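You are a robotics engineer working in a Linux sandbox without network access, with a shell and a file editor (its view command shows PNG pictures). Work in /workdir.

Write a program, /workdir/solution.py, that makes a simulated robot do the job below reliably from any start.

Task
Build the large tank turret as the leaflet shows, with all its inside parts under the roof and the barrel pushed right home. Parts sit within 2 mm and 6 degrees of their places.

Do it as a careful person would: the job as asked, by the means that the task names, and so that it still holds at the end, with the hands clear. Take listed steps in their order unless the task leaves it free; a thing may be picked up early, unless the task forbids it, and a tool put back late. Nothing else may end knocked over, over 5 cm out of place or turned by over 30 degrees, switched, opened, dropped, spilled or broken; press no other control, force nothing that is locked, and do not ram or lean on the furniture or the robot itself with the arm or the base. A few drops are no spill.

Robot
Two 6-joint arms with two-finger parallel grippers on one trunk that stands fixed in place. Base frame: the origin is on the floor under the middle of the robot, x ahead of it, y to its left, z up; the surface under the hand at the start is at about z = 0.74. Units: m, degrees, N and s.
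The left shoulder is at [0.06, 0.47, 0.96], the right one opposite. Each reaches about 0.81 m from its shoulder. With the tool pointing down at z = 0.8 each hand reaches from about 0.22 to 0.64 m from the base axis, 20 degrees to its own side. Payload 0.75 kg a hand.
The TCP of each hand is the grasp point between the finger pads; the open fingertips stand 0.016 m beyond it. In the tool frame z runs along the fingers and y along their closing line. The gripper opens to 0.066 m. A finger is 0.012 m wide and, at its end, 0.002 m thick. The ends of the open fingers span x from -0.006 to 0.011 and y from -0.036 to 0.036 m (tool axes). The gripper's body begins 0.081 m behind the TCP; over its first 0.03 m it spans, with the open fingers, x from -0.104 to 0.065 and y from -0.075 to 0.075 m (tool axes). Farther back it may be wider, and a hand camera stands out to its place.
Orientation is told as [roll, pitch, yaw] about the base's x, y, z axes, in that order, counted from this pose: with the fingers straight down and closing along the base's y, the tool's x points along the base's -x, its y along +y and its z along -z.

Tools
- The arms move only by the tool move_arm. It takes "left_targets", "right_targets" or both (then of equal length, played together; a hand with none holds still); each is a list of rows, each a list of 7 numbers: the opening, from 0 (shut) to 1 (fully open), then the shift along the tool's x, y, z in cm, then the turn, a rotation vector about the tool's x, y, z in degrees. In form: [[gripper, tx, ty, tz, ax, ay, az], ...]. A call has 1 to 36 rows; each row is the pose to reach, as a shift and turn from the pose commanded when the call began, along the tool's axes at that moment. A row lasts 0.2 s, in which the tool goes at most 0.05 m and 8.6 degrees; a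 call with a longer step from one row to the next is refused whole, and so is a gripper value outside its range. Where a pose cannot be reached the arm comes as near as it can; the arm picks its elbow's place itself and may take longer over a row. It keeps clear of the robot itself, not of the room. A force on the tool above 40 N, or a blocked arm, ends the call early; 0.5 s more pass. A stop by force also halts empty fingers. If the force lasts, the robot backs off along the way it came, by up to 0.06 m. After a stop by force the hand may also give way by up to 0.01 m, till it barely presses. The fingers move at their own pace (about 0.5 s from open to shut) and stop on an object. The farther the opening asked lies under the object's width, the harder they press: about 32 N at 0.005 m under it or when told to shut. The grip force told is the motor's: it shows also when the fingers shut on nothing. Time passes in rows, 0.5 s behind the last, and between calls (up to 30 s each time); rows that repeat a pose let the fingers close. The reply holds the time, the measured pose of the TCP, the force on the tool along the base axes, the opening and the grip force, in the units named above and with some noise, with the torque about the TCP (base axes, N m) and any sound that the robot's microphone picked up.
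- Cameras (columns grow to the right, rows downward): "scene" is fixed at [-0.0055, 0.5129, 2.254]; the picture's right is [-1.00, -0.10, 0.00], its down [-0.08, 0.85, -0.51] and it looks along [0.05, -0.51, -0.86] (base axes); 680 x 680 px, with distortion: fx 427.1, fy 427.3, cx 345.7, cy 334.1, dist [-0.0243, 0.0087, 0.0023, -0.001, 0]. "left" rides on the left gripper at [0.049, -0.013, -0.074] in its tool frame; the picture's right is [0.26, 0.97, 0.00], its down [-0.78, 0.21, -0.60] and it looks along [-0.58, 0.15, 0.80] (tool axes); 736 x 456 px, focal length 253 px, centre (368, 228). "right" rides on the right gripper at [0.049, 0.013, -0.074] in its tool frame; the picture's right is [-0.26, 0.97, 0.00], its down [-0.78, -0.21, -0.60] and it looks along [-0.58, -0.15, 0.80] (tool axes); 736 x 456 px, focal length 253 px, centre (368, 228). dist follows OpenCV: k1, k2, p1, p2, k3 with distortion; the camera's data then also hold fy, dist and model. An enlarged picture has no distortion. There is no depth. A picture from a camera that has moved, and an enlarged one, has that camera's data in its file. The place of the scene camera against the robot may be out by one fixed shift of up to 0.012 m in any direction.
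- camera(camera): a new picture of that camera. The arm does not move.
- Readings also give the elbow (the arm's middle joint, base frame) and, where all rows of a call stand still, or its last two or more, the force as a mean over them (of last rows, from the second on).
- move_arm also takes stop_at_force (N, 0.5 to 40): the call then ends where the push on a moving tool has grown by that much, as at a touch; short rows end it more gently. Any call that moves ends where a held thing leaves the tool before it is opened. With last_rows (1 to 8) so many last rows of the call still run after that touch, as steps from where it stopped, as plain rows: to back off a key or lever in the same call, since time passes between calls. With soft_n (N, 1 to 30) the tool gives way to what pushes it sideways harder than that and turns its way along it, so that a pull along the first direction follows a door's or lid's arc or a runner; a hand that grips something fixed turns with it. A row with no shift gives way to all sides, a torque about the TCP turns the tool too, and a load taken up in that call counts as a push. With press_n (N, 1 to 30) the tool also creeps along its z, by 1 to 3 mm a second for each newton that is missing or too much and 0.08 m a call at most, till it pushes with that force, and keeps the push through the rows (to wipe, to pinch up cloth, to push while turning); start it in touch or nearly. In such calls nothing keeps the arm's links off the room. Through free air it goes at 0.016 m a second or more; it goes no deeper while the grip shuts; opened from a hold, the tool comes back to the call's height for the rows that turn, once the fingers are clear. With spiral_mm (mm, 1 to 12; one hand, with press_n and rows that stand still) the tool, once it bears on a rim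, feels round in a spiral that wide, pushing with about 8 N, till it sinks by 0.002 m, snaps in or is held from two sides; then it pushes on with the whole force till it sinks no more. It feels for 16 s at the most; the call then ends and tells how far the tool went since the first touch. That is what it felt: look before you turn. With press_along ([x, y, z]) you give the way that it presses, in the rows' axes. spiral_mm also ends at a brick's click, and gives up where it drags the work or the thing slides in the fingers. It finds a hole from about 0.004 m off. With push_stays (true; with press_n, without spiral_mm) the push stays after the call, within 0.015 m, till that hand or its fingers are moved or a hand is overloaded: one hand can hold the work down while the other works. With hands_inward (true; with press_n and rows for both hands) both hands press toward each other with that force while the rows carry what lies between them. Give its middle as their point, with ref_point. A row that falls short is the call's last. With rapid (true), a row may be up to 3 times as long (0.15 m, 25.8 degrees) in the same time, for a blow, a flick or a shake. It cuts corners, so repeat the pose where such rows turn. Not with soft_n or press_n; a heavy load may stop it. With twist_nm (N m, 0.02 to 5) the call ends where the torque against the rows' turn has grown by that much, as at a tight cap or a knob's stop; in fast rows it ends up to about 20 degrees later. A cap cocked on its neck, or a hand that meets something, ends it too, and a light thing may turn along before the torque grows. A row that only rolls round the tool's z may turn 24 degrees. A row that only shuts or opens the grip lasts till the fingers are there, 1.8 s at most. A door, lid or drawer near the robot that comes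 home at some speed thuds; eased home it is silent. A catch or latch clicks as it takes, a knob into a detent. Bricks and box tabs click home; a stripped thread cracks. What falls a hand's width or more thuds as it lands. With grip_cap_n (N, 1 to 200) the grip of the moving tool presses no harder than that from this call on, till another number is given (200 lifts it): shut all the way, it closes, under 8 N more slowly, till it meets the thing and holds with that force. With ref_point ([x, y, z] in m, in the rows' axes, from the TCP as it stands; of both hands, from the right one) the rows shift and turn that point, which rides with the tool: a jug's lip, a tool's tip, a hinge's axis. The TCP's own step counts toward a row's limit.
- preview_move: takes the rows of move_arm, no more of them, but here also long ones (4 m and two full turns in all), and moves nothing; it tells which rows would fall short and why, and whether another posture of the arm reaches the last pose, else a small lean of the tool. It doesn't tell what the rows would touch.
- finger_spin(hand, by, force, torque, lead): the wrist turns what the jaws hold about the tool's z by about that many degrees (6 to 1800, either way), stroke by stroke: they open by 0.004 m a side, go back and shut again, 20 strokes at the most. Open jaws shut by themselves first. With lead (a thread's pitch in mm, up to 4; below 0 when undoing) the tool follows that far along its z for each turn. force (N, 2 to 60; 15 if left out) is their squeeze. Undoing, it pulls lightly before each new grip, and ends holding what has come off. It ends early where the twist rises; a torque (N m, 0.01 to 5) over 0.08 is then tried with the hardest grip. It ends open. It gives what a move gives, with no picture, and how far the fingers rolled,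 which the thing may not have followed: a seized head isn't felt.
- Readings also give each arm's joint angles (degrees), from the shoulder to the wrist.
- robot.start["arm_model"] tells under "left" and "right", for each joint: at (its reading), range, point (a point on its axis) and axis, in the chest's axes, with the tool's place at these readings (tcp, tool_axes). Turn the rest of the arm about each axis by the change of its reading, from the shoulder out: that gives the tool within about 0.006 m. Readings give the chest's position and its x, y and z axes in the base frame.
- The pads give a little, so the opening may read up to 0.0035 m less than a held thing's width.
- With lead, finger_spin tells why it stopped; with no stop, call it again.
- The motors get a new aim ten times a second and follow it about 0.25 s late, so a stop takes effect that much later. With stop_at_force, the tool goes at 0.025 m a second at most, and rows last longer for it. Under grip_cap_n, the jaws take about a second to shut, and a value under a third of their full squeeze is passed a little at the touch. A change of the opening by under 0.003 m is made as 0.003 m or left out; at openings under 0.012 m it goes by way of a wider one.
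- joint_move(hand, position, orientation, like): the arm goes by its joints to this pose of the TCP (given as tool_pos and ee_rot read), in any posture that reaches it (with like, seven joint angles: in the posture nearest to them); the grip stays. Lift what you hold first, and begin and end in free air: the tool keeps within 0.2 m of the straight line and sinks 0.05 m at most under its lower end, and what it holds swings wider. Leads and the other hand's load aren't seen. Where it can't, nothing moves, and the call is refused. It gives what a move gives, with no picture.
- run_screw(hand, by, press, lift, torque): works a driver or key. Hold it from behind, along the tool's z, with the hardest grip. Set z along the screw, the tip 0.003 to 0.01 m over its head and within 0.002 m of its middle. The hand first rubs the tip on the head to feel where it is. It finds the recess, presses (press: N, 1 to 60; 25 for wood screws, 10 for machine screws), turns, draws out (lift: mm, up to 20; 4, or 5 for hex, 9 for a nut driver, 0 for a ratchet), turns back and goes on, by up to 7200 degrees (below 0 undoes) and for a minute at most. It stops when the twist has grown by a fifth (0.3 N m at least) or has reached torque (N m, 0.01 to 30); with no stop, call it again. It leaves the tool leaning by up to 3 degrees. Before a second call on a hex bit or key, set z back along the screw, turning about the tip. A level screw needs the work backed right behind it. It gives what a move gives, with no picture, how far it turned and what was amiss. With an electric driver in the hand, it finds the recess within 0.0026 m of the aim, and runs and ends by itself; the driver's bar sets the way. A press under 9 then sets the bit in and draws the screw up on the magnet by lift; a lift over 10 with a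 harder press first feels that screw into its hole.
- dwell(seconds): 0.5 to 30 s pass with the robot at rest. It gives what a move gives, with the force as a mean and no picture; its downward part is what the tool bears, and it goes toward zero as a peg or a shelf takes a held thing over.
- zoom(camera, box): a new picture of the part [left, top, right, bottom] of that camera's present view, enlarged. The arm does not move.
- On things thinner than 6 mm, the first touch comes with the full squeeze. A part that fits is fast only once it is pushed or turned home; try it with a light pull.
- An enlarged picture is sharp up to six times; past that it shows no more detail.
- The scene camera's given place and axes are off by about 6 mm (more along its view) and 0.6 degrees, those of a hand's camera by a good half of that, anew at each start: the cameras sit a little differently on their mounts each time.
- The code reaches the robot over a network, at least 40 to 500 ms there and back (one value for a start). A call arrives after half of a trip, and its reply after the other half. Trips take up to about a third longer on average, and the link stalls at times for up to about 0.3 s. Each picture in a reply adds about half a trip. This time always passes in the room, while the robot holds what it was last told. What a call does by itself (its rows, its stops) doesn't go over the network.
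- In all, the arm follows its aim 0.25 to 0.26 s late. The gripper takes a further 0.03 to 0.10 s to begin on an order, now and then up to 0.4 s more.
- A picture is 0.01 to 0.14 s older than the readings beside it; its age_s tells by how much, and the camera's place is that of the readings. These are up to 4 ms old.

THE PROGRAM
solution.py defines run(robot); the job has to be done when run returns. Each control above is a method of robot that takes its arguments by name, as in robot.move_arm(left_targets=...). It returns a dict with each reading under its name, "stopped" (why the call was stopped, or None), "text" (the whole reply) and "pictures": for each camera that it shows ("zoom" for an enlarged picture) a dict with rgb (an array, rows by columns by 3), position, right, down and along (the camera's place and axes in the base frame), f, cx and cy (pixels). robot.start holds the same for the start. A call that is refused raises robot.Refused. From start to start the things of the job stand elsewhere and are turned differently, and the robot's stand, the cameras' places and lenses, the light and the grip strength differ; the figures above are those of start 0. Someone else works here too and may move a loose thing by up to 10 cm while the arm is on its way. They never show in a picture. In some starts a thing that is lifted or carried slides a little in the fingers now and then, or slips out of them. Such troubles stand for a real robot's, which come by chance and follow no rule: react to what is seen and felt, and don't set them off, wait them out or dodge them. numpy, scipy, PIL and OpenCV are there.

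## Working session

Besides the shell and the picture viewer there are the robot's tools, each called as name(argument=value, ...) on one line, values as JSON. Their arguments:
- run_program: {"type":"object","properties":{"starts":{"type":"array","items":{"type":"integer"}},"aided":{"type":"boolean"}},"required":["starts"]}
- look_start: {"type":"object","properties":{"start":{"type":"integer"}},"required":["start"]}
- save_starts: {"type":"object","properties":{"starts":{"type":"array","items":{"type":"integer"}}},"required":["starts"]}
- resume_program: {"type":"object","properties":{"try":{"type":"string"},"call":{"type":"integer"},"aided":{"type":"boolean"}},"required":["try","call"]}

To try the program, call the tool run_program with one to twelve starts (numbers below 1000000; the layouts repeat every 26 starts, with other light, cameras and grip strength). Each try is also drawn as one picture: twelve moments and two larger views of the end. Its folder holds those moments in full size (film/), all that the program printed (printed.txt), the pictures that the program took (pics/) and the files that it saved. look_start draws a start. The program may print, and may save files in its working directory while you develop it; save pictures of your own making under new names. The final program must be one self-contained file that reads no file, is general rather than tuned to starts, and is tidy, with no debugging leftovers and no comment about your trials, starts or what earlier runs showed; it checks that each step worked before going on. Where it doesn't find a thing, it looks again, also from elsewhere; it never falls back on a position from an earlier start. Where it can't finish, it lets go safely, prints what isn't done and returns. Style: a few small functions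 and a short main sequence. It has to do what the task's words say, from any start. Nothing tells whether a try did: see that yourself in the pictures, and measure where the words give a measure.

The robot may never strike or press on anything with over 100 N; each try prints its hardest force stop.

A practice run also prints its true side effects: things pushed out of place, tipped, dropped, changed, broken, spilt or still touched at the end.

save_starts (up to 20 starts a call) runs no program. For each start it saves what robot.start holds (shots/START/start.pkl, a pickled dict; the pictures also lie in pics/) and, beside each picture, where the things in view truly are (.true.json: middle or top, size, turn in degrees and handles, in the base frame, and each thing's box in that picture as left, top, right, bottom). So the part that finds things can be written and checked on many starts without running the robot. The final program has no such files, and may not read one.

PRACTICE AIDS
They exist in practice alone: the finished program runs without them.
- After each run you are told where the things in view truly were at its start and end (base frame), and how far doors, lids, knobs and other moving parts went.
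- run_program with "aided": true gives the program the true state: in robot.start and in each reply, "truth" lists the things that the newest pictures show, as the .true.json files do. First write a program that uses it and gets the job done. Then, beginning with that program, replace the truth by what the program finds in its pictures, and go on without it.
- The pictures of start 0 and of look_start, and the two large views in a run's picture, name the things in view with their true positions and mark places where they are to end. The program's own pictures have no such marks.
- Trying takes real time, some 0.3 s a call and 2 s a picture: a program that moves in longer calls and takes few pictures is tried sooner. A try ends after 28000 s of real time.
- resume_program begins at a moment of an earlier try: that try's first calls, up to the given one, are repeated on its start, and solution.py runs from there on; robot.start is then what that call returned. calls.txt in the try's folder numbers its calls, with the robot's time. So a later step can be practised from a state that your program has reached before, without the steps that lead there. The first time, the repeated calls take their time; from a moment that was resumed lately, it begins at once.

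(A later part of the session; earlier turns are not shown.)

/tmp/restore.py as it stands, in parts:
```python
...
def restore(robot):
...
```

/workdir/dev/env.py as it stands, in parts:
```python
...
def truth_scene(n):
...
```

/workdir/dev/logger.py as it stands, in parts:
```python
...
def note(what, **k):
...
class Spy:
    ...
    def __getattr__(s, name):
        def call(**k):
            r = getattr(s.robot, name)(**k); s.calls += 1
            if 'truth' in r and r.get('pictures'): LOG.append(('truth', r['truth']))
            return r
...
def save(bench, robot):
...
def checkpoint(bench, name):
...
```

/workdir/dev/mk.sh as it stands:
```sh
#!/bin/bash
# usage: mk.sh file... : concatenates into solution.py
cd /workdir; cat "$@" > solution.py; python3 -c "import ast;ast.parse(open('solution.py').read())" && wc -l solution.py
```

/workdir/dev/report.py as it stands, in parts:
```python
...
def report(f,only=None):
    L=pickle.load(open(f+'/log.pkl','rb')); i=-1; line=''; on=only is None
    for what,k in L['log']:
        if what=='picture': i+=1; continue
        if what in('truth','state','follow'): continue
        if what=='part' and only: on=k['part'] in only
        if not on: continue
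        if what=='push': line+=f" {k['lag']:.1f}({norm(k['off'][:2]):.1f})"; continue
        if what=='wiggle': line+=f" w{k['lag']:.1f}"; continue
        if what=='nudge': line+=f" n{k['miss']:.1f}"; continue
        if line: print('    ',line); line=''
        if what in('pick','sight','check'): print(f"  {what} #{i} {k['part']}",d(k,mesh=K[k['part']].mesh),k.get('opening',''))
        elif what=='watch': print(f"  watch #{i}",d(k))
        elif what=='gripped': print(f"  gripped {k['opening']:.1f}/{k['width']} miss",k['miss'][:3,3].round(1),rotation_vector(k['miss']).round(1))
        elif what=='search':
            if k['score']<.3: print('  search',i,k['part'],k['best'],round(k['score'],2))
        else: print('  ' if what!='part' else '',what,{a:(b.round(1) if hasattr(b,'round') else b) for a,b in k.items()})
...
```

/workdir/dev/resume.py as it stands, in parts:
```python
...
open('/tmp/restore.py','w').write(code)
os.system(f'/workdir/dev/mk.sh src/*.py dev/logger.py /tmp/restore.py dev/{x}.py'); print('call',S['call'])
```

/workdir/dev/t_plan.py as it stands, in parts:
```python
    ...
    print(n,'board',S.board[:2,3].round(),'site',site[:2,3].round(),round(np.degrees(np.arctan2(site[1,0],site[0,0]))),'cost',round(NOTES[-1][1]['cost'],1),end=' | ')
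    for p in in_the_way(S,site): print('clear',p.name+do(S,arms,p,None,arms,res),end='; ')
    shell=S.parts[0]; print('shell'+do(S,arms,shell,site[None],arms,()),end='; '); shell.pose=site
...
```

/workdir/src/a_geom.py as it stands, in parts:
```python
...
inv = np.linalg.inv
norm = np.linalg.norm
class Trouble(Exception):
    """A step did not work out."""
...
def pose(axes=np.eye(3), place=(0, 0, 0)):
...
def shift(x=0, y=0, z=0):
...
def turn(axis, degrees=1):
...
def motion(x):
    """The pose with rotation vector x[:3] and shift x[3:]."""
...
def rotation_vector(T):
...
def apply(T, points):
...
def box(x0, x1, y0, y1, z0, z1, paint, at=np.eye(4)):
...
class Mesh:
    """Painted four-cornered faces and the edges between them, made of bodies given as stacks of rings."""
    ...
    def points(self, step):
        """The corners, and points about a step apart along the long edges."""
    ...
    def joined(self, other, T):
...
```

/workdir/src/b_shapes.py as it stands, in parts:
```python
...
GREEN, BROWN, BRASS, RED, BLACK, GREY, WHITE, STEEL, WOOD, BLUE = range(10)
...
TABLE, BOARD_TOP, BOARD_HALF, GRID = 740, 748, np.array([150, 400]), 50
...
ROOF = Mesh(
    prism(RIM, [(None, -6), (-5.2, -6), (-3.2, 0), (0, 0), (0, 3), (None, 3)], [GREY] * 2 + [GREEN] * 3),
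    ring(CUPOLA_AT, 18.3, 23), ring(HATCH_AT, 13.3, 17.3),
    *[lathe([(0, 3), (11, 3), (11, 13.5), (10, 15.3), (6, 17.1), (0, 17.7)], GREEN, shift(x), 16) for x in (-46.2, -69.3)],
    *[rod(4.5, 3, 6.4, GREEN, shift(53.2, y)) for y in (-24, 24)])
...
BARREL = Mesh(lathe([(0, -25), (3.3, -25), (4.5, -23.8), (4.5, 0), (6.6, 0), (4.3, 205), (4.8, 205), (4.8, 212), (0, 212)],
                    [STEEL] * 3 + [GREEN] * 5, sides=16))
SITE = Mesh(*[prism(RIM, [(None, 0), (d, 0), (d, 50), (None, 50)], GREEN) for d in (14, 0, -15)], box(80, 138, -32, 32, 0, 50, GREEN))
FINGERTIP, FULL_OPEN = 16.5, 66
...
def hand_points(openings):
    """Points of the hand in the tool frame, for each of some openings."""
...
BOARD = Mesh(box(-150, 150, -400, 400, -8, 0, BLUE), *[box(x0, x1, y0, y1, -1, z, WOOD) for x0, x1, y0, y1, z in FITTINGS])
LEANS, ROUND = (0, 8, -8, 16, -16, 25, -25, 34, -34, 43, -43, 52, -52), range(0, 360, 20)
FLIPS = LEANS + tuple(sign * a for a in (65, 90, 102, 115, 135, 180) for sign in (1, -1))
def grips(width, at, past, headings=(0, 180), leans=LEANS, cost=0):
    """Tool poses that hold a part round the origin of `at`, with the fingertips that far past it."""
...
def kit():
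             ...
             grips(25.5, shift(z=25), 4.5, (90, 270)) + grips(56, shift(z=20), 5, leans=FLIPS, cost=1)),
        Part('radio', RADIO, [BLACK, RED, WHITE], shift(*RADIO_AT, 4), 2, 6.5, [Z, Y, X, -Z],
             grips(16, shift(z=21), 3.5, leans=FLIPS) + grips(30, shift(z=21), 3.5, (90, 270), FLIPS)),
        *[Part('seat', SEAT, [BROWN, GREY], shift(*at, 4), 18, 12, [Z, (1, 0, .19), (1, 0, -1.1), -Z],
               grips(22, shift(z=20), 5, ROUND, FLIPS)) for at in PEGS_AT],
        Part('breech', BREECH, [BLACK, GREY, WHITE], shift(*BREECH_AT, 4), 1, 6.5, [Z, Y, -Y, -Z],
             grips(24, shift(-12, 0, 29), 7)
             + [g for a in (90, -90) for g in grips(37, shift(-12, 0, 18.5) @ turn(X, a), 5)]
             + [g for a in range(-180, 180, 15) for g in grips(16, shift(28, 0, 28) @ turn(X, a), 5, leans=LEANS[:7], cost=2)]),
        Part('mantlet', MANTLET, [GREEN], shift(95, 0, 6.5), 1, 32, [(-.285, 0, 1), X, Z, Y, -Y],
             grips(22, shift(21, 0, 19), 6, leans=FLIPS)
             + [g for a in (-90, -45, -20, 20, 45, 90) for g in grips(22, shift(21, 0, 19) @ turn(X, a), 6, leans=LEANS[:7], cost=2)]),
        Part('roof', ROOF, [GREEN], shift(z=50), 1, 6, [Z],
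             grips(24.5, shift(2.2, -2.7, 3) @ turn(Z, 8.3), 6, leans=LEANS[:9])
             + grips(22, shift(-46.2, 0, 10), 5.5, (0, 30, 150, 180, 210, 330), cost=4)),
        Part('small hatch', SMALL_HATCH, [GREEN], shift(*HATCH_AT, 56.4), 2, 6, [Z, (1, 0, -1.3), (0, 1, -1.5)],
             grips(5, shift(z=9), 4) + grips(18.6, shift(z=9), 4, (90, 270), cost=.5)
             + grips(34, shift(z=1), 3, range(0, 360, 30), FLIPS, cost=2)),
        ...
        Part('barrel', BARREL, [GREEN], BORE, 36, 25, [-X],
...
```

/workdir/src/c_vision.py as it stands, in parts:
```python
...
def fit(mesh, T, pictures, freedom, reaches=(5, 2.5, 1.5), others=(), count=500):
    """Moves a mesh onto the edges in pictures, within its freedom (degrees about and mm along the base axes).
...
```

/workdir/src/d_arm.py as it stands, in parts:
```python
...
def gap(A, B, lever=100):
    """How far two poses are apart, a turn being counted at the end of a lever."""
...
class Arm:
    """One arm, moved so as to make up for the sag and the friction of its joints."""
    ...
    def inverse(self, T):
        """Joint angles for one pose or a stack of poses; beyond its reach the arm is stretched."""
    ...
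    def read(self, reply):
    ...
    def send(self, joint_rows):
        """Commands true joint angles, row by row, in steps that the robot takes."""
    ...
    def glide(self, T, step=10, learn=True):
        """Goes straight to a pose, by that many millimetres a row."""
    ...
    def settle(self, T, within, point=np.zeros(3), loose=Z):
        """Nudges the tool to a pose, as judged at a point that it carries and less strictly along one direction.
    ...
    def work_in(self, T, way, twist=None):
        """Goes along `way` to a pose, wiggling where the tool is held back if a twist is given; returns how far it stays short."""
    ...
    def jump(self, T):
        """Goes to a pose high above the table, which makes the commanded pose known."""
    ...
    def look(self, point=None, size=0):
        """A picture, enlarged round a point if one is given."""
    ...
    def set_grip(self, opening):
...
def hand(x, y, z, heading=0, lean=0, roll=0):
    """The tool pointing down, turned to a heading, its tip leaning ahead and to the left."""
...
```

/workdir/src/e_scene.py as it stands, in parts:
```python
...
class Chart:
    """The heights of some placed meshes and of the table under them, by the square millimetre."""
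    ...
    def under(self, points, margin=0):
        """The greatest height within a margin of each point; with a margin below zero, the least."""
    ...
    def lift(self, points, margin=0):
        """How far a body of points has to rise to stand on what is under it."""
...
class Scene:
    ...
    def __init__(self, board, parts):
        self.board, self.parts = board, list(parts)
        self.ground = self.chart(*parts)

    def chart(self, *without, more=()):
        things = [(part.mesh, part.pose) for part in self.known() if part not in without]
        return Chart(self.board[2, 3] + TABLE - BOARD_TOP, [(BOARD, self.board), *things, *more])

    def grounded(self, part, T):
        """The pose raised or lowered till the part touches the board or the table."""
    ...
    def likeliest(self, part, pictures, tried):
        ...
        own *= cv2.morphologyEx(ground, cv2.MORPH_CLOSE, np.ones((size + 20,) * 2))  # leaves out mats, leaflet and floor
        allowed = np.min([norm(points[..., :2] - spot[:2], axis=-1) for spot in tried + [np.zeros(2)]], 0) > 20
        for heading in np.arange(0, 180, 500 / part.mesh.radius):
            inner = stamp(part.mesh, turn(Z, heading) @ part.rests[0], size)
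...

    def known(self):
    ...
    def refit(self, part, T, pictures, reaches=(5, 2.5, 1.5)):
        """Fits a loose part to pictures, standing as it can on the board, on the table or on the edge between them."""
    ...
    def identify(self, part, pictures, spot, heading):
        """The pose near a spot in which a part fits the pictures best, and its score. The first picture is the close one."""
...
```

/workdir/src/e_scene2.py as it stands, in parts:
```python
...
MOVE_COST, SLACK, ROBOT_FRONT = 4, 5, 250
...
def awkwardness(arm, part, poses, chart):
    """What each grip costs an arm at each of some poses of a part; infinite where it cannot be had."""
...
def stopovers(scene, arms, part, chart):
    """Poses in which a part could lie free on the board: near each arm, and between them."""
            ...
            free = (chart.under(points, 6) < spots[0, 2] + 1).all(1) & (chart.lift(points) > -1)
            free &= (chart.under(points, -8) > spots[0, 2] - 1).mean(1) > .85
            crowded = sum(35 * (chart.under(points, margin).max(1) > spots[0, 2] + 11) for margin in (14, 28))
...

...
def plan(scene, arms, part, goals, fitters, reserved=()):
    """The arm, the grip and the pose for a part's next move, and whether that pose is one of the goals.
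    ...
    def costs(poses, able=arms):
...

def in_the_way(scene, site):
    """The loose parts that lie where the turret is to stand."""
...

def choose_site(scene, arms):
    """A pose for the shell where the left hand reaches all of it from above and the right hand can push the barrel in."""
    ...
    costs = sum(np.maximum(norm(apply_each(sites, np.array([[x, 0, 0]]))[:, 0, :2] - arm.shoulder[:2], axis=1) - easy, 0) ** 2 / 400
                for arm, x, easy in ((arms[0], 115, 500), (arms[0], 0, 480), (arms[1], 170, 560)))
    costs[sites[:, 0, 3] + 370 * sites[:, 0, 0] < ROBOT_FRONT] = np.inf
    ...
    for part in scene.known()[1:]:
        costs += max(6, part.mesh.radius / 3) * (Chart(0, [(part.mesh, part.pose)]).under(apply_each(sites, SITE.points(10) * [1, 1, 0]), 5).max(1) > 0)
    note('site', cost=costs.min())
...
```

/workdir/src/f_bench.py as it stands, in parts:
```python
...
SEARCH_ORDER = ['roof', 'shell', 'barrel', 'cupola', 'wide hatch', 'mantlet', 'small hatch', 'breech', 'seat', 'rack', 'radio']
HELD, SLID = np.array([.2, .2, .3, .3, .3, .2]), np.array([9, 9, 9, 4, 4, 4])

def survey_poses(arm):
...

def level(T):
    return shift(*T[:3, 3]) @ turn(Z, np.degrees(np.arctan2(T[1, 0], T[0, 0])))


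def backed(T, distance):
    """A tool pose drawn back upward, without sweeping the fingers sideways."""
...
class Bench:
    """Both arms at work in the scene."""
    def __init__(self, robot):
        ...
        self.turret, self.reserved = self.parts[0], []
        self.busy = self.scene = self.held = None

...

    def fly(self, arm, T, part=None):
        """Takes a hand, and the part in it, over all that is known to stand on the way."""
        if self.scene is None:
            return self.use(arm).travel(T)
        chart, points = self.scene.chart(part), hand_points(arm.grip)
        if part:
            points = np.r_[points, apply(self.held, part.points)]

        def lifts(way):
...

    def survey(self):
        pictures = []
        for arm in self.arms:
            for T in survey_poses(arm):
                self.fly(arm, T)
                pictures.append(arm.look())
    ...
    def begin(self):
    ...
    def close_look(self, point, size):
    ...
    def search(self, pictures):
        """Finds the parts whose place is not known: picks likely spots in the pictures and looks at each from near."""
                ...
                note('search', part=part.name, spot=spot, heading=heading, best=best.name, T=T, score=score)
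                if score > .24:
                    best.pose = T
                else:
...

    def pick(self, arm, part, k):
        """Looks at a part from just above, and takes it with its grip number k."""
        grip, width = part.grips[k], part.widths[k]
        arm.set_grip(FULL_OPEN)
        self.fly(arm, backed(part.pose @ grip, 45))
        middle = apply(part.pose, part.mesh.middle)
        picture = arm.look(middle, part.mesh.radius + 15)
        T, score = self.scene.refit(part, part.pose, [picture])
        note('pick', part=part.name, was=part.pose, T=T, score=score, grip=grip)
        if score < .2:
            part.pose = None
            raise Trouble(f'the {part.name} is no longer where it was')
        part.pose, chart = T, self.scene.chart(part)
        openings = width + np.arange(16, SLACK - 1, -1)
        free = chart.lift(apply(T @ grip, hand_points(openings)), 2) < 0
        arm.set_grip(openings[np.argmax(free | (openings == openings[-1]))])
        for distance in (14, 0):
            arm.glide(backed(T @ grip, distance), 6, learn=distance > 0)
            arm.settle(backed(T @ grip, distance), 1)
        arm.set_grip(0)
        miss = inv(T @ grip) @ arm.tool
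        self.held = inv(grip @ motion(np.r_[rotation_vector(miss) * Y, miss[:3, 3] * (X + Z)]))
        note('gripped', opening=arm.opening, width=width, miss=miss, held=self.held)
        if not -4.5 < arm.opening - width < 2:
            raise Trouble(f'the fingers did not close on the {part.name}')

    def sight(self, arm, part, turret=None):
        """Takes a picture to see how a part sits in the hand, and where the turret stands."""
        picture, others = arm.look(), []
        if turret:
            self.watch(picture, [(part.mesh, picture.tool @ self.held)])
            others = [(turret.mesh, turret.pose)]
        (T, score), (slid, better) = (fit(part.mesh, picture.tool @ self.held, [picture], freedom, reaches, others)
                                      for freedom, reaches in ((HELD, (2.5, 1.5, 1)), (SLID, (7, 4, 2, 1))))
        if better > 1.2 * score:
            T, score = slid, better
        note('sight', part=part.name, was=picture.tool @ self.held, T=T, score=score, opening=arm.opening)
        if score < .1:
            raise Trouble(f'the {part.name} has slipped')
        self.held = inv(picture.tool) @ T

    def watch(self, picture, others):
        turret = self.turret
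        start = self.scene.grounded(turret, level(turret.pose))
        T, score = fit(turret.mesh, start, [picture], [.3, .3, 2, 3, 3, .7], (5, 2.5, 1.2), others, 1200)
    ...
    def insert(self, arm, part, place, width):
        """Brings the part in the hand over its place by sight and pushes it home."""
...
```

```bash
cd /workdir && python3 - <<'E'
s=open('src/b_shapes.py').read()
s=s.replace("""LEANS, ROUND =""","""LEAFLET = Mesh(*[box(165 + z / 2.75, 400, -240, 195, 0, z + 30, WHITE) for z in range(40, 265, 30)])  # room left for it
LEANS, ROUND =""")
open('src/b_shapes.py','w').write(s)

s=open('src/e_scene.py').read()
s=s.replace("""        self.ground = self.chart(*parts)
""","""        self.ground = Chart(board[2, 3] + TABLE - BOARD_TOP, [(BOARD, board)])
""")
s=s.replace("[(BOARD, self.board), *things, *more])","[(BOARD, self.board), (LEAFLET, self.board), *things, *more])")
s=s.replace("""        allowed = np.min([norm(points[..., :2] - spot[:2], axis=-1) for spot in tried + [np.zeros(2)]], 0) > 20
""","""        allowed = self.chart(*self.parts).under(points) < points[..., 2] + 170
        for spot in tried:
            allowed &= norm(points - spot, axis=-1) > 20
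""")
open('src/e_scene.py','w').write(s)

s=open('src/e_scene2.py').read()
s=s.replace("(chart.under(points, -8) > spots[0, 2] - 1).mean(1) > .85","(chart.under(points, -8) > spots[0, 2] - 1).mean(1) > (.7 if part.mesh is ROOF else .9)")
a=s.index("def in_the_way"); b=s.index("def choose_site")
s=s[:a]+'''def in_the_way(scene, arms, site):
    """The loose parts that lie where the turret is to stand, or so near it that they would be hard to take."""
    def cost(part, *more):
        chart = scene.chart(part, scene.parts[0], more=more)
        return min(awkwardness(arm, part, part.pose[None], chart).min() for arm in arms)

    taken = Chart(0, [(SITE, site)])
    return [part for part in scene.known()[1:]
            if taken.under(apply(part.pose, part.points)).max() > 0 or cost(part, (SITE, site)) > cost(part) + 2]


'''+s[b:]
s=s.replace("((arms[0], 115, 500), (arms[0], 0, 480), (arms[1], 170, 560))","((arms[0], 115, 480), (arms[0], 0, 460), (arms[1], 170, 590))")
s=s.replace("max(6, part.mesh.radius / 3)","max(3, part.mesh.radius / 6)")
open('src/e_scene2.py','w').write(s)
s=open('dev/t_plan.py').read().replace("in_the_way(S,site)","in_the_way(S,arms,site)")
open('dev/t_plan.py','w').write(s)
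E
(python3 dev/t_plan.py 0 2 3 5 13 19 20 1 4 6 7 8 9 > /tmp/a.txt 2>&1 & python3 dev/t_plan.py 21 22 23 24 25 18 14 10 11 12 15 16 17 > /tmp/b.txt 2>&1; wait); cat /tmp/a.txt /tmp/b.txt | sed -E 's/\/w[0-9]+//g; s/([LR])([0-9]+)>\2/\1\2/g; s/ +/ /g'
```

```text
0 board [535. -50.] site [445. 180.] -120 cost 9.9 | clear radio L0; clear seat L0; clear breech L8; shell L35(10) L9; rack L16(8); radio L16; seat R16(8) L8; seat L0; breec L0; mantl R16(9) L16>0; roof L16; small R16(9) L16; cupol R16(8) L16; wide R8(7) L16; barre R8; 33 s
2 board [485. 50.] site [385. 210.] -110 cost 0.0 | shell L12; rack L0; radio L16; seat L0; seat R8 L8; breec L8; mantl R16(8) L16>0; roof L0; small R8 L8; cupol R16 L0; wide R8 L8; barre R8; 28 s
3 board [485. 0.] site [435. 200.] -110 cost 4.9 | clear seat L0; shell L12; rack L0; radio L34(10) L16; seat L0; seat L8; breec L0; mantl R27(9) L16>0; roof L0; small R16(9) L16; cupol R16(8) L16; wide R16(7) L16; barre R31>13; 30 s
5 board [485. 50.] site [415. 210.] -110 cost 6.9 | clear radio L0; clear seat L8; shell L12; rack L38>52(17) L8; radio L16; seat L23>36(18) L14 L45>34; seat L0; breec L0; mantl R19(14) L16>0; roof L0; small R8 L8; cupol R8 L0; wide R8 L8; barre R8>13; 33 s
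13 board [435. -50.] site [435. 200.] -120 cost 15.5 | clear roof FAIL!!!; shell L12; rack L8; radio L16; seat L8; seat FAIL!!!; breec L8; mantl R8(7) L16>0; roof FAIL!!!; small R8 L0; cupol R8 L0; wide R0 L8; barre R19>16; 33 s
19 board [535. 100.] site [435. 200.] -100 cost 17.2 | clear rack L0; clear seat L0; clear seat L0; shell L12; rack L0; radio L16; seat L0; seat L0; breec L0; mantl FAIL!!!; roof L16; small R8(11) L25; cupol R8(9) L25; wide R8(8) L25; barre R8>21; 30 s
20 board [485. -50.] site [385. 200.] -110 cost 7.0 | clear breech L0; shell L18; rack L8; radio L16; seat L0; seat R16(7) L8; breec L0; mantl R9(8) L16>0; roof L0; small R8 L8; cupol R8 L0; wide R8 L8; barre R13>8; 30 s
1 board [435. 0.] site [385. 200.] -110 cost 3.6 | clear radio L0; shell L9; rack L0; radio L16; seat L0; seat R8(7) L8; breec L8; mantl R9(7) L16>0; roof L0; small R8 L8; cupol R8 L0; wide R8 L0; barre R13>8; 28 s
4 board [435. -50.] site [335. 140.] -80 cost 9.9 | clear seat L0; shell L12; rack R8(10) L16; radio L16; seat L8; seat L8; breec L0; mantl R9(8) L16>0; roof L0; small hatch ?; cupol R0(7) L16; wide R8 L16; barre R0>10; 27 s
6 board [535. 50.] site [435. 200.] -120 cost 0.3 | shell L18; rack L34(11) L0; radio L16; seat L14(15) L45>34; seat ?; breec L0; mantl L36(11) L16>0; roof L0; small R25(10) L25; cupol R25(10) L25; wide R25(9) L25; barre R16; 28 s
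7 board [485. 0.] site [405. 210.] -110 cost 0.0 | clear breech L0; shell L12; rack L0; radio L16; seat L25; seat R8 L8; breec L0; mantl R24(10) L16>0; roof L0; small R8(7) L8; cupol R8 L0; wide R8 L8; barre R19>16; 28 s
8 board [485. 0.] site [385. 210.] -110 cost 3.0 | clear seat L0; shell L12; rack R25(16) L25; radio L25(9); seat R16(10) L16; seat L8; breec L0; mantl L9(7) L16>0; roof L0; small L25; cupol R8(8) L8; wide R8 L8; barre R8; 29 s
9 board [485. 0.] site [385. 150.] -110 cost 6.0 | shell L12; rack L25(8); radio L16; seat L8; seat L16; breec L0; mantl R16(9) L16>0; roof L0; small R8(7) L8; cupol R16(8) L16; wide R16(7) L16; barre R8; 25 s
21 board [435. 0.] site [385. 200.] -110 cost 0.0 | shell L9; rack L8; radio L16; seat L0; seat L8; breec L0; mantl R9(7) L16>0; roof L0; small R8 L8; cupol R8 L0; wide R8 L0; barre R13>8; 28 s
22 board [485. -50.] site [385. 150.] -110 cost 11.7 | clear rack L0; clear seat L8; shell L18; rack L0; radio L16; seat R16(7) L8; seat L8; breec FAIL!!!; mantl R9(8) L16>0; roof L0; small R16(8) L8; cupol R8(8) L8; wide R16(7) L16; barre R8; 30 s
23 board [485. -50.] site [385. 140.] -110 cost 14.0 | clear rack L0; clear radio L8; shell L18; rack L0; radio L16; seat R16(8) L8; seat L16; breec L8; mantl L24>8; roof L0; small R16(9) L16; cupol R8(8) L16; wide R8(7) L16; barre R0; 27 s
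24 board [485. 0.] site [385. 210.] -100 cost 16.4 | clear rack L0; clear radio L0; clear breech L0; shell L12; rack L0; radio L8; seat R16(8) L0; seat L8; breec L0; mantl R8(8) L16>0; roof L0; small R8 L8; cupol R8 L0; wide R8 L8; barre R8>13; 33 s
25 board [435. 50.] site [395. 210.] -110 cost 3.0 | clear seat L0; shell L9; rack R8(10) L0; radio L16; seat L11(11) L45>34; seat L8; breec L8; mantl R8(8) L16>0; roof L0; small R8 L8; cupol R8 L0; wide R8 L8; barre R19>16; 36 s
18 board [485. 0.] site [385. 210.] -110 cost 5.7 | clear rack L0; shell L12; rack L0; radio L16; seat L0; seat ?; breec L0; mantl L9(7) L16>0; roof L0; small R8 L8; cupol R8 L0; wide R8 L8; barre R8; 29 s
14 board [485. 0.] site [385. 210.] -110 cost 5.7 | clear rack L0; shell L12; rack L0; radio L16; seat L0; seat L34; breec L0; mantl R16(8) L16>0; roof L0; small R8 L8; cupol R8 L0; wide R8 L8; barre R13>8; 30 s
10 board [435. 50.] site [395. 210.] -110 cost 3.6 | clear radio L8; shell L9; rack R8(10) L8; radio L16; seat L0; seat L11(10) L45>34; breec L16; mantl R9(8) L16>0; roof L0; small R8 L8; cupol R8 L0; wide R8 L8; barre R19>16; 29 s
11 board [535. 150.] site [435. 220.] -120 cost 18.0 | clear rack L0; clear radio L0; clear breech L8; shell L12; rack L0; radio L16; seat L8; seat ?; breec L0; mantl L16>0; roof L0; small R16(10) L34; cupol R16(11) L34; wide R16(9) L25; barre R27>25; 28 s
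12 board [535. 0.] site [435. 200.] -120 cost 6.3 | clear seat L0; clear seat L0; shell L26(8) L9; rack L25(9); radio L16; seat L8; seat L0; breec L0; mantl R27(10) L16>0; roof L0; small R16(7) L8; cupol R8(8) L0; wide R16(8) L8; barre R16; 30 s
15 board [535. -50.] site [435. 180.] -120 cost 7.5 | clear rack L0; clear mantlet L8; shell L35(10) L9; rack L0; radio L16; seat L25; seat R16(7) L8; breec L0; mantl L16>0; roof L25; small R16(7) L8; cupol R16(8) L16; wide R16(7) L16; barre R8; 32 s
16 board [535. -50.] site [435. 200.] -120 cost 16.9 | clear radio L0; clear seat L0; clear seat L8; clear breech L8; shell L35(9) L9; rack L25(8); radio L16; seat L8; seat L0; breec L8; mantl R27(11) L24>8; roof L16; small R25(10) L16; cupol R16(9) L16; wide R16(8) L16; barre R8; 33 s
17 board [485. 0.] site [385. 220.] -110 cost 7.0 | clear breech L0; shell L12; rack L8; radio L16; seat L0; seat L8; breec L0; mantl R8(8) L16>0; roof L0; small R8 L8; cupol R8 L0; wide R8 L8; barre R19>16; 25 s
```

```bash
cd /workdir && python3 - <<'E'
import sys; sys.path.insert(0,'dev')
from env import *
for n,name in ((19,'mantlet'),(22,'breech')):
    arms,S=truth_scene(n); site=choose_site(S,arms); shell=S.parts[0]; shell.pose=site
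    for p in S.parts[1:]:
        if p.name==name: break
        shell.mesh=shell.mesh.joined(p.mesh,p.places[0]); S.parts.remove(p)
    ch=S.chart(p); print(n,name,apply(p.pose,p.mesh.middle).round(),p.pose[:3,:3].round(2).tolist())
    g=awkwardness(arms[0],p,site@p.places,ch); print(' goal',{k:g[0,k].round(1) for k in np.flatnonzero(np.isfinite(g[0]))})
    stops=stopovers(S,arms,p,S.chart(p,more=[(SITE,site)]))
    for a in arms:
        st=awkwardness(a,p,p.pose[None],ch)[0]; ks=np.flatnonzero(np.isfinite(st)); c=awkwardness(a,p,stops,ch)
        print(' ',a.side,{k:(st[k].round(1),np.isfinite(c[:,k]).sum()) for k in ks})
        for k in ks[:3]:
            for j in np.flatnonzero(np.isfinite(c[:,k]))[:40:4]: print('     ',k,apply(stops[j],p.mesh.middle).round(),stops[j][2,:3].round(1),[int(np.isfinite(awkwardness(b,p,stops[j][None],ch)).sum()) for b in arms])
E
```

```text
19 mantlet [587. -36. 763.] [[0.85, 0.47, 0.24], [-0.45, 0.88, -0.13], [-0.27, 0.0, 0.96]]
 goal {np.int64(0): np.float64(1.1), np.int64(1): np.float64(2.6), np.int64(2): np.float64(1.3), np.int64(4): np.float64(1.2), np.int64(6): np.float64(3.9), np.int64(25): np.float64(2.6), np.int64(26): np.float64(1.2), np.int64(28): np.float64(1.6), np.int64(30): np.float64(3.0), np.int64(78): np.float64(5.3), np.int64(92): np.float64(3.3), np.int64(94): np.float64(2.8), np.int64(96): np.float64(3.1), np.int64(98): np.float64(4.1), np.int64(100): np.float64(5.2), np.int64(102): np.float64(4.0), np.int64(104): np.float64(4.3), np.int64(106): np.float64(4.6), np.int64(108): np.float64(4.0), np.int64(110): np.float64(4.2)}
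  left {}
  right {}
22 breech [686. 232. 752.] [[0.36, -0.0, 0.93], [0.93, 0.0, -0.36], [0.0, 1.0, 0.0]]
 goal {np.int64(0): np.float64(0.4), np.int64(1): np.float64(0.4), np.int64(2): np.float64(0.5), np.int64(3): np.float64(0.6), np.int64(4): np.float64(0.7), np.int64(5): np.float64(0.9), np.int64(6): np.float64(1.1), np.int64(8): np.float64(1.7), np.int64(13): np.float64(0.4), np.int64(14): np.float64(0.5), np.int64(15): np.float64(0.4), np.int64(16): np.float64(0.7), np.int64(17): np.float64(0.6), np.int64(18): np.float64(1.0), np.int64(19): np.float64(0.9), np.int64(20): np.float64(1.6), np.int64(21): np.float64(1.2), np.int64(22): np.float64(3.0), np.int64(23): np.float64(3.7), np.int64(233): np.float64(4.8), np.int64(235): np.float64(3.4), np.int64(237): np.float64(3.1), np.int64(241): np.float64(3.3), np.int64(243): np.float64(3.4), np.int64(245): np.float64(3.1), np.int64(246): np.float64(4.4), np.int64(247): np.float64(3.0), np.int64(249): np.float64(2.6), np.int64(251): np.float64(2.9), np.int64(253): np.float64(2.9), np.int64(254): np.float64(4.5), np.int64(255): np.float64(2.4), np.int64(257): np.float64(2.6), np.int64(259): np.float64(2.9), np.int64(261): np.float64(5.0), np.int64(263): np.float64(4.0), np.int64(265): np.float64(3.9), np.int64(269): np.float64(5.0), np.int64(271): np.float64(4.1), np.int64(273): np.float64(4.0)}
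  left {np.int64(134): (np.float64(7.6), np.int64(6)), np.int64(135): (np.float64(7.7), np.int64(6)), np.int64(142): (np.float64(8.4), np.int64(4))}
      134 [525. 240. 760.] [0. 1. 0.] [36, 0]
      134 [525. 240. 760.] [0. 1. 0.] [47, 0]
      135 [525. 240. 760.] [0. 1. 0.] [36, 0]
      135 [525. 230. 760.] [0. 1. 0.] [35, 0]
      142 [525. 240. 760.] [0. 1. 0.] [50, 0]
  right {}
```

```bash
cd /workdir && python3 - <<'E'
s=open('src/b_shapes.py').read()
s=s.replace("""[g for a in range(-180, 180, 15) for g in grips(16, shift(28, 0, 28) @ turn(X, a), 5, leans=LEANS[:7], cost=2)]""",
"""[g for a in range(-130, 131, 20) for g in grips(16, shift(28, 0, 28) @ turn(X, a), 4, leans=LEANS[:9], cost=2)]""")
s=s.replace("""             + [g for a in (-90, -45, -20, 20, 45, 90) for g in grips(22, shift(21, 0, 19) @ turn(X, a), 6, leans=LEANS[:7], cost=2)]),""",
"""             + [g for a in (-90, -45, -20, 20, 45, 90) for g in grips(22, shift(21, 0, 19) @ turn(X, a), 6, leans=LEANS[:7], cost=2)]
             + grips(40, shift(2.5, 0, 30), 5, leans=FLIPS, cost=3)
             + [g for y in (-14, 14) for g in grips(5, shift(2.5, y, 33), 4, (90, 270), cost=3)]),""")
open('src/b_shapes.py','w').write(s)
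s=open('src/e_scene2.py').read()
s=s.replace("max(3, part.mesh.radius / 6)","(40 if part.mesh is ROOF else 3)")
open('src/e_scene2.py','w').write(s)
E
(python3 dev/t_plan.py 13 19 > /tmp/a.txt 2>&1 & python3 dev/t_plan.py 22 6 > /tmp/b.txt 2>&1; wait); cat /tmp/a.txt /tmp/b.txt | sed -E 's/([LR])([0-9]+)>\2/\1\2/g; s/ +/ /g'; python3 dev/t_site.py 13 4 9 23
```

```text
13 board [435. -50.] site [335. 80.] -100 cost 27.5 | clear rack R0/w26; clear seat L0/w22; clear seat L0/w22; shell L12/w6; rack R16/w26(11) L16/w26; radio L16/w30; seat L0/w22; seat L0/w22; breec L8/w24; mantl R16/w22(11) L16>0/w22; roof L0/w24; small R16/w19(9) L16/w5; cupol R16/w46(9) L16/w46; wide R16/w13(8) L16/w13; barre R0/w12; 33 s
19 board [535. 100.] site [435. 230.] -120 cost 11.9 | clear rack L0/w26; clear seat L0/w22; clear breech L0/w24; shell L12/w6; rack L0/w26; radio L16/w30; seat L8/w22; seat L8/w22; breec L0/w24; mantl L49/w40(20) L16>0/w22; roof L16/w24; small R8/w19(11) L25/w5; cupol R8/w46(9) L25/w46; wide R8/w13(8) L25/w13; barre R16/w12; 32 s
22 board [485. -50.] site [385. 150.] -110 cost 9.0 | clear rack L0/w26; clear seat L8/w22; shell L18/w6; rack L0/w26; radio L16/w30; seat R16/w22(7) L8/w22; seat L8/w22; breec L40/w16(39) L0/w37 L40>50/w16 L0/w24; mantl R9/w22(8) L16>0/w22; roof L0/w24; small R16/w5(8) L8/w5; cupol R8/w46(8) L8/w46; wide R16/w13(7) L16/w13; barre R8/w12; 38 s
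6 board [535. 50.] site [435. 200.] -120 cost 0.3 | shell L18/w6; rack L34/w26(11) L0/w26; radio L16/w30; seat L14/w22(15) L45>34/w22; seat ?; breec L0/w24; mantl L36/w22(11) L16>0/w22; roof L0/w24; small R25/w5(10) L25/w5; cupol R25/w46(10) L25/w46; wide R25/w13(9) L25/w13; barre R16/w12; 29 s
```

View /workdir/pics/sheet.png

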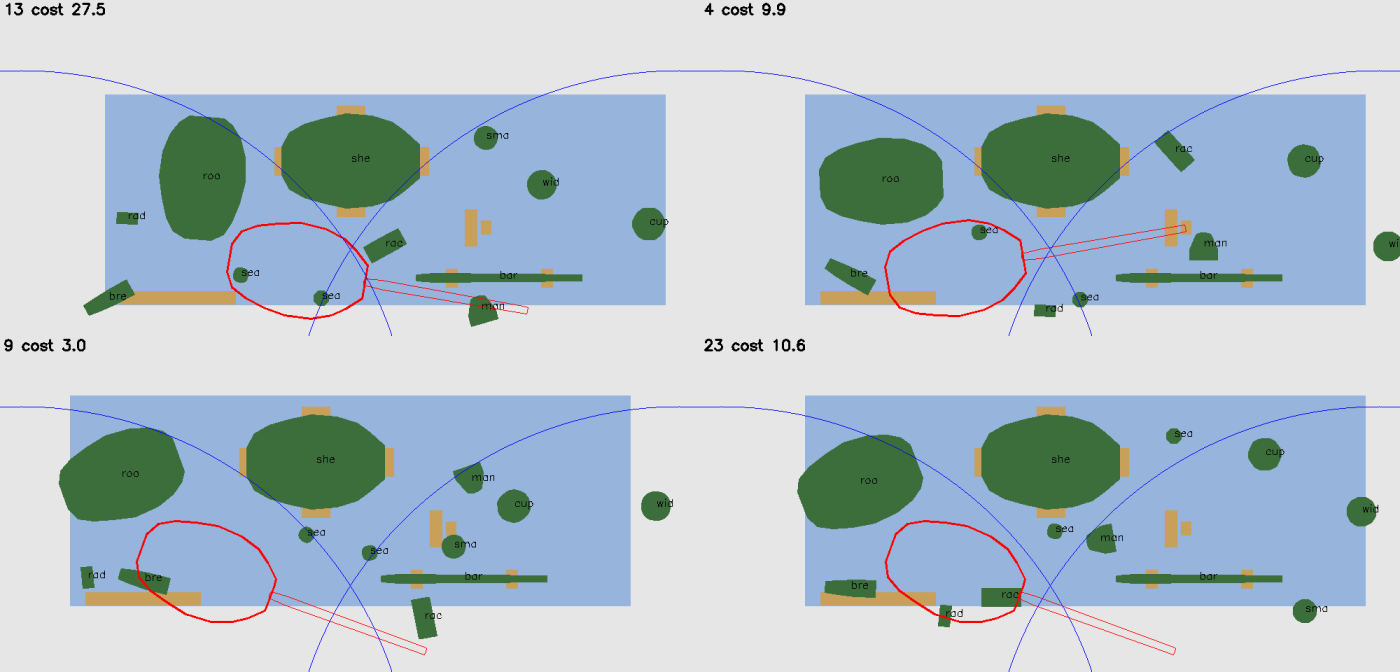

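```bash
cd /workdir && cp src/f_bench.py /tmp/f_bench_old.py && python3 - <<'E'
s=open('src/f_bench.py').read()
a=s.index("    def pick(self")
s=s[:a]+'''    def pick(self, arm, part, k):
        """Looks at a part from just above and takes it with grip k, unless it lies otherwise than was planned for."""
        grip, width, planned = part.grips[k], part.widths[k], part.pose
        arm.set_grip(FULL_OPEN)
        self.fly(arm, backed(planned @ grip, 48))
        middle = apply(planned, part.mesh.middle)
        picture = arm.look(middle, part.mesh.radius + 20)
        T, score = self.scene.refit(part, planned, [picture])
        if score < .3:
            T, score = max((T, score), self.scene.identify(part, [picture], middle, heading_of(part, planned)), key=lambda f: f[1])
        note('pick', part=part.name, was=part.pose, T=T, score=score, grip=grip)
        part.pose = T if score > .22 else None
        if part.pose is None:
            raise Trouble(f'the {part.name} is no longer where it was')
        chart = self.scene.chart(part)
        if gap(planned, T, 20) > 3 and np.isinf(awkwardness(arm, part, T[None], chart)[0, k]) or gap(planned, T, 20) > 12:
            return False
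        openings = width + np.arange(16, SLACK - 1, -1)
        free = chart.lift(apply(T @ grip, hand_points(openings)), 2) < 0
        arm.set_grip(openings[np.argmax(free | (openings == openings[-1]))])
        for distance in (14, 0):
            arm.glide(backed(T @ grip, distance), 6, learn=distance > 0)
            arm.settle(backed(T @ grip, distance), 1)
        arm.set_grip(0)
        part.costs[k] += .3  # so that another grip gets its turn if this one fails
        miss = inv(T @ grip) @ arm.tool
        note('gripped', opening=arm.opening, width=width, miss=miss)
        if not -4.5 < arm.opening - width < 2:
            raise Trouble(f'the fingers did not close on the {part.name}')
        self.load, self.held = part, inv(grip @ motion(np.r_[rotation_vector(miss) * Y, miss[:3, 3] * (X + Z)]))
        return True

    def sight(self, arm, turret=None):
        """Takes a picture to see how the load sits in the hand, and where the turret stands."""
        part, picture, others = self.load, arm.look(), []
        if turret:
            self.watch(picture, [(part.mesh, picture.tool @ self.held)])
            others = [(turret.mesh, turret.pose)]
        (T, score), (slid, better) = (fit(part.mesh, picture.tool @ self.held, [picture], freedom, reaches, others)
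                                      for freedom, reaches in ((HELD, (2.5, 1.5, 1)), (SLID, (7, 4, 2, 1))))
        if better > 1.2 * score:
            T, score = slid, better
        note('sight', part=part.name, was=picture.tool @ self.held, T=T, score=score, opening=arm.opening)
        if score < .1:
            raise Trouble(f'the {part.name} has slipped')
        self.held = inv(picture.tool) @ T

    def watch(self, picture, others=()):
        """Follows the turret, which stands loose on the board."""
        turret = self.turret
        start = self.scene.grounded(turret, level(turret.pose))
        T, score = fit(turret.mesh, start, [picture], [.3, .3, 2, 3, 3, .7], (5, 2.5, 1.2), others, 1200)
        note('watch', was=turret.pose, T=T, score=score)
        if score > .15:
            turret.pose = T

    def release(self, arm):
        if self.load:
            self.load.pose, self.load = arm.tool @ self.held, None
        arm.set_grip(arm.opening + SLACK + 2.5)
        arm.glide(backed(arm.tool, 12), 3, learn=False)
        arm.glide(backed(arm.tool, 30 + 12))

    def put_down(self, arm, T, look=True):
        self.fly(arm, shift(z=12) @ T @ inv(self.held))
        if look:
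            self.sight(arm)
        arm.glide(shift(z=4) @ T @ inv(self.held), 4)
        arm.settle(shift(z=4) @ T @ inv(self.held), 1)
        arm.work_in(T @ inv(self.held), -Z)
        self.release(arm)

    def fetch(self, part, goals, fitters):
        """Moves a part by stopovers till a hand holds it in a grip that suits a goal; returns that arm and goal."""
        for _ in range(10):
            arm, k, T, final = plan(self.scene, self.arms, part, goals, fitters, self.reserved)
            if self.pick(arm, part, k):
                if final:
                    return arm, T
                self.put_down(arm, T)
        raise Trouble(f'the {part.name} does not come to lie well')

    def aim(self, place, back):
        """The tool's pose with the load that far short of its place in the turret."""
        return self.turret.pose @ place @ shift(z=back) @ inv(self.held)

    def insert(self, arm, place):
        """Brings the load over its place by sight and works it home."""
        part = self.load
        high = max(part.sink + 12, 60 - place[2, 3])
        self.fly(arm, self.aim(place, high))
        self.sight(arm, self.turret)
        arm.settle(self.aim(place, high), 1)
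        for _ in range(5):
            arm.glide(self.aim(place, part.sink + 3), 5)
            self.sight(arm, self.turret)
            arm.settle(self.aim(place, part.sink + 2), .6, self.held[:3, 3])
            short = arm.work_in(self.aim(place, 0), -Z, min(2, 70 / part.mesh.radius))
            note('insert', part=part.name, short=short)
            if short < 2.2:
                return self.release(arm)
        raise Trouble(f'the {part.name} does not go in')

    def back_up(self):
        """Sets the left fingertips against the turret's rear wall."""
        arm, load = self.arms[0], self.load
        self.busy = self.load = None
        arm.set_grip(22)
        self.fly(arm, self.turret.pose @ shift(-8, 0, 45) @ BACKING)
        self.watch(arm.look())
        arm.glide(self.turret.pose @ shift(-6) @ BACKING, 6)
        arm.glide(self.turret.pose @ BACKING, 2)
        arm.settle(self.turret.pose @ BACKING, 1)
        self.busy, self.load = self.arms[1], load

    def check(self, arm, part, place):
        """Looks whether a part sits in its place, if need be from a second side."""
        arm.set_grip(FULL_OPEN)
        pictures, turret = [arm.look()], self.turret
        self.watch(pictures[0], [(part.mesh, turret.pose @ place)])
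        goal = turret.pose @ place
        for freedom in ([3, 3, 3, 1, 1, 1], SLID):
            T, score = fit(part.mesh, goal, pictures, freedom, (4, 2, 1.2), [(turret.mesh, turret.pose)])
            off = inv(goal) @ T
            note('check', part=part.name, was=goal, T=T, score=score)
            if score > .2 and norm(off[:3, 3]) < 2 and norm(rotation_vector(off)[:2 if part.turns > 6 else 3]) < 5:
                return
            pictures.append(self.close_look(goal[:3, 3], part.mesh.radius + 25))
        part.pose = T if score > .24 else None
        raise Trouble(f'the {part.name} is not in its place')

    def build_in(self, part):
        goals = self.turret.pose @ part.places
        arm, T = self.fetch(part, goals, self.arms[1:] if part.mesh is BARREL else self.arms[:1])
        place = inv(self.turret.pose) @ T
        (self.push_home if part.mesh is BARREL else self.insert)(arm, place)
        self.check(arm, part, place)
        self.turret.mesh = self.turret.mesh.joined(part.mesh, place)
        self.scene.parts.remove(part)

    def set_up_shell(self, shell):
        """Takes the shell out of its cradle, to where the hands reach into it."""
        site = choose_site(self.scene, self.arms)
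        self.reserved = [(SITE, site)]
        for part in in_the_way(self.scene, self.arms, site):
            self.put_down(*self.fetch(part, None, self.arms))
        self.put_down(*self.fetch(shell, site[None], self.arms))

    def let_go(self):
        """Puts back what a hand still holds, and parks both arms."""
        for arm in sorted(self.arms, key=lambda a: a is not self.busy):
            if self.load:
                arm.set_grip(0)
                if arm.opening < 2:
                    self.load.pose = self.load = None
            if not self.load and arm.grip == 0:
                arm.set_grip(arm.opening + SLACK)
            self.busy = None
            self.fly(arm, survey_poses(arm)[0])
            arm.jump(survey_poses(arm)[0])
            if self.load:
                self.put_down(arm, self.load.pose, look=False)
                self.fly(arm, survey_poses(arm)[0])
            arm.set_grip(FULL_OPEN)

    def persist(self, step, part):
        """Does a step with a part; after trouble, lets go, finds what is lost and tries again."""
        for attempt in range(6):
            try:
                if attempt:
                    self.let_go()
                for _ in range(2):
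                    if part.pose is None:
                        self.search(self.survey())
                if part.pose is None:
                    break
                return step(part)
            except Trouble as trouble:
                print(f'{part.name}: {trouble}')
                note('trouble', text=str(trouble))
        raise Trouble(f'gave up on the {part.name}')
'''
s=s.replace("self.busy = self.scene = self.held = None","self.scene = self.busy = self.load = self.held = None  # the busy arm holds the load, in the pose `held`")
s=s.replace('''    def fly(self, arm, T, part=None):
        """Takes a hand, and the part in it, over all that is known to stand on the way."""''','''    def fly(self, arm, T):
        """Takes a hand, and its load, over all that is known to stand on the way."""''')
s=s.replace('''        chart, points = self.scene.chart(part), hand_points(arm.grip)
        if part:
            points = np.r_[points, apply(self.held, part.points)]
''','''        chart, points = self.scene.chart(self.load), hand_points(arm.opening)
        if self.load:
            points = np.r_[points, apply(self.held, self.load.points)]
''')
s=s.replace('''def level(T):
    return shift(*T[:3, 3]) @ turn(Z, np.degrees(np.arctan2(T[1, 0], T[0, 0])))
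''','''def heading_of(part, T):
    R = T @ inv(part.rests[0])
    return np.degrees(np.arctan2(R[1, 0], R[0, 0]))
''')
s=s.replace("self.scene.grounded(turret, level(turret.pose))","self.scene.grounded(turret, shift(*turret.pose[:3, 3]) @ turn(Z, heading_of(turret, turret.pose)))")
s=s.replace('''HELD, SLID =''','''BACKING = hand(-92.5, 0, 25, 0, 20) @ shift(1.4, 0, -FINGERTIP)
HELD, SLID =''')
s=s.replace('''                if score > .24:
                    best.pose = T''','''                if score > .24:
                    best.pose = T''')
s=s.replace('''    def survey(self):
        pictures = []
        for arm in self.arms:
''','''    def survey(self):
        pictures = []
        for arm in self.arms:
            arm.set_grip(FULL_OPEN)
''')
s=s.replace('''                self.fly(arm, survey_poses(arm)[0])
            arm.set_grip(FULL_OPEN)
''','''                self.fly(arm, survey_poses(arm)[0])
''')
open('src/f_bench.py','w').write(s)

s=open('dev/logger.py').read()
s=s.replace("""            if 'truth' in r and""","""            if name in ('move_arm', 'joint_move'):
                extra = [l for l in r['text'].split('\\n') if not l.startswith(('time_s', 'left', 'right', 'chest'))]
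                if extra or r['stopped']: note('said', call=s.calls, text=extra, stopped=r['stopped'])
            if 'truth' in r and""")
s+='''

_send = Arm.send
def _logged_send(self, rows):
    _send(self, rows)
    note('sent', side=self.side, command=self.inverse(self.command) + self.offsets, joints=self.joints, sag=self.sag * self.load(self.joints), opening=self.opening,
         wrench=self.reply[self.side + '_wrist_force'] + self.reply[self.side + '_ft_torque'], time=self.reply['time_s'])
Arm.send = _logged_send
'''
open('dev/logger.py','w').write(s)
s=open('dev/report.py').read()
s=s.replace("('truth','state','follow')","('truth','state','follow','sent')")
open('dev/report.py','w').write(s)
E
cat > dev/x_barrel.py <<'E'


def push_home(self, arm, place):
    part = self.load
    self.fly(arm, self.aim(place, part.sink + 15))
    self.back_up()
    self.sight(arm, self.turret)
    checkpoint(self, 'push')
    arm.glide(self.aim(place, part.sink + 4), 4)
    self.sight(arm, self.turret)
    way = -(self.turret.pose @ place)[:3, 2]
    arm.settle(self.aim(place, part.sink + 2), .6, apply(self.held, -Z * part.sink), way)
    self.sight(arm, self.turret)
    left = self.arms[0]; rest = left.tool
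    for back in (22, 18, 14, 10, 6, 2, -2, -6, -12, -18, -24, 0):
        T = self.aim(place, back)
        arm.send([arm.inverse(T)] * 3)
        left.read(arm.reply)
        note('shove', back=back, at=apply(inv(self.turret.pose @ place) @ arm.tool @ self.held, np.zeros(3)), rot=rotation_vector(inv(self.turret.pose) @ arm.tool @ inv(T) @ self.turret.pose),
             force=arm.reply['right_wrist_force'], left=(left.tool - rest)[:3, 3], lforce=arm.reply['left_wrist_force'], lj=left.joints, lw=arm.reply['left_wrist_force'] + arm.reply['left_ft_torque'])
        if back in (14, 2, -12, -24, 0): arm.look(apply(arm.tool @ self.held, np.zeros(3)), 35)
    self.release(arm)
Bench.push_home = push_home


def run(robot):
    bench = restore(robot) if 'restore' in globals() else Bench(Spy(robot))
    try:
        if not bench.scene:
            bench.begin()
            bench.persist(bench.set_up_shell, bench.turret)
        for part in bench.scene.parts[1:]:
            if part.name not in ('mantlet', 'barrel'): continue
            note('part', part=part.name, call=bench.arms[0].robot.calls); checkpoint(bench, part.name)
            if part.name == 'barrel': bench.build_in(part)
            else: bench.persist(bench.build_in, part)
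    except Trouble as trouble:
        print(trouble)
    finally:
        save(bench, robot)
    print([p.name for p in bench.scene.parts], round(time.process_time()))
E
dev/mk.sh src/*.py dev/logger.py dev/x_barrel.py
```

```text
1307 solution.py
```

run_program(starts=[21,2], aided=true)

```text
start 21: the program ran to its end; ended at 411 s after 183 calls; force stops 0; side effects: cast mantlet is still touched; picture: runs/027_start21/film.png
truly, at the start (base frame, m): model breech middle [0.313, 0.28, 0.766], turned 45.0 degrees; model radio middle [0.349, 0.339, 0.761], turned 5.0 degrees; stowage rack middle [0.366, -0.008, 0.763], turned -95.0 degrees; round turret seat middle [0.398, 0.379, 0.761], turned -126.0 degrees; round turret seat middle [0.291, -0.076, 0.761], turned -84.0 degrees; turret roof middle [0.526, 0.346, 0.76], turned -72.0 degrees; turret cupola middle [0.475, -0.232, 0.759], turned -98.0 degrees; wide cupola hatch middle [0.448, -0.373, 0.758], turned -178.0 degrees; small roof hatch middle [0.276, -0.233, 0.754], turned 143.0 degrees; turret mantlet middle [0.473, -0.114, 0.763], turned 3.0 degrees; model barrel middle [0.323, -0.163, 0.764], turned -90.0 degrees; large turret shell middle [0.49, 0.049, 0.773], turned -90.0 degrees; turret project board middle [0.435, 0.0, 0.752], turned -90.0 degrees
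truly, at the end (base frame, m): model breech middle [0.313, 0.281, 0.766], turned 45.0 degrees; stowage rack middle [0.366, -0.008, 0.763], turned -95.0 degrees; round turret seat middle [0.398, 0.379, 0.761], turned -126.0 degrees; turret roof middle [0.526, 0.346, 0.76], turned -72.0 degrees; turret cupola middle [0.475, -0.232, 0.759], turned -98.0 degrees; wide cupola hatch middle [0.448, -0.373, 0.758], turned -178.0 degrees; turret mantlet middle [0.474, -0.111, 0.763], turned 4.0 degrees; model barrel middle [0.323, -0.163, 0.764], turned -90.0 degrees; turret project board middle [0.435, 0.0, 0.752], turned -90.0 degrees; turret leaflet middle [0.721, 0.003, 0.873], turned -86.0 degrees; large turret shell middle [0.394, 0.204, 0.773], turned -110.0 degrees
mantlet: the fingers did not close on the mantlet
mantlet: the fingers did not close on the mantlet
mantlet: the fingers did not close on the mantlet
mantlet: the fingers did not close on the mantlet
mantlet: the fingers did not close on the mantlet
mantlet: the fingers did not close on the mantlet
gave up on the mantlet
['shell', 'rack', 'radio', 'seat', 'seat', 'breech', 'mantlet', 'roof', 'small hatch', 'cupola', 'wide hatch', 'barrel'] 52

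start 2: the program ran to its end; ended at 486 s after 209 calls; force stops 0; side effects: cast shell is still touched; picture: runs/027_start2/film.png
truly, at the start (base frame, m): model breech middle [0.314, 0.316, 0.762], turned 142.0 degrees; model radio middle [0.436, 0.376, 0.761], turned -91.0 degrees; stowage rack middle [0.499, 0.256, 0.763], turned 156.0 degrees; round turret seat middle [0.386, 0.044, 0.761], turned -127.0 degrees; round turret seat middle [0.504, -0.14, 0.761], turned 89.0 degrees; turret roof middle [0.562, 0.389, 0.76], turned 17.0 degrees; turret cupola middle [0.53, -0.233, 0.759], turned 73.0 degrees; wide cupola hatch middle [0.46, -0.294, 0.758], turned 165.0 degrees; small roof hatch middle [0.382, -0.357, 0.755], turned 101.0 degrees; turret mantlet middle [0.556, -0.142, 0.763], turned -130.0 degrees; model barrel middle [0.339, -0.164, 0.754], turned 107.0 degrees; turret project board middle [0.485, 0.05, 0.752], turned -90.0 degrees; large turret shell middle [0.54, 0.099, 0.773], turned -90.0 degrees
truly, at the end (base frame, m): model breech middle [0.314, 0.316, 0.762], turned 142.0 degrees; model radio middle [0.436, 0.376, 0.761], turned -91.0 degrees; stowage rack middle [0.499, 0.256, 0.763], turned 156.0 degrees; round turret seat middle [0.386, 0.044, 0.761], turned -127.0 degrees; round turret seat middle [0.504, -0.14, 0.761], turned 89.0 degrees; turret roof middle [0.562, 0.389, 0.76], turned 17.0 degrees; turret cupola middle [0.53, -0.233, 0.759], turned 73.0 degrees; wide cupola hatch middle [0.46, -0.294, 0.758], turned 165.0 degrees; small roof hatch middle [0.382, -0.358, 0.754], turned 101.0 degrees; turret mantlet middle [0.352, 0.095, 0.775], turned -109.0 degrees; model barrel middle [0.317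, -0.009, 0.769], turned -109.0 degrees; large turret shell middle [0.386, 0.195, 0.773], turned -109.0 degrees; turret project board middle [0.485, 0.05, 0.752], turned -90.0 degrees; turret leaflet middle [0.772, 0.008, 0.873], turned -83.0 degrees
['shell', 'rack', 'radio', 'seat', 'seat', 'breech', 'roof', 'small hatch', 'cupola', 'wide hatch'] 43
```

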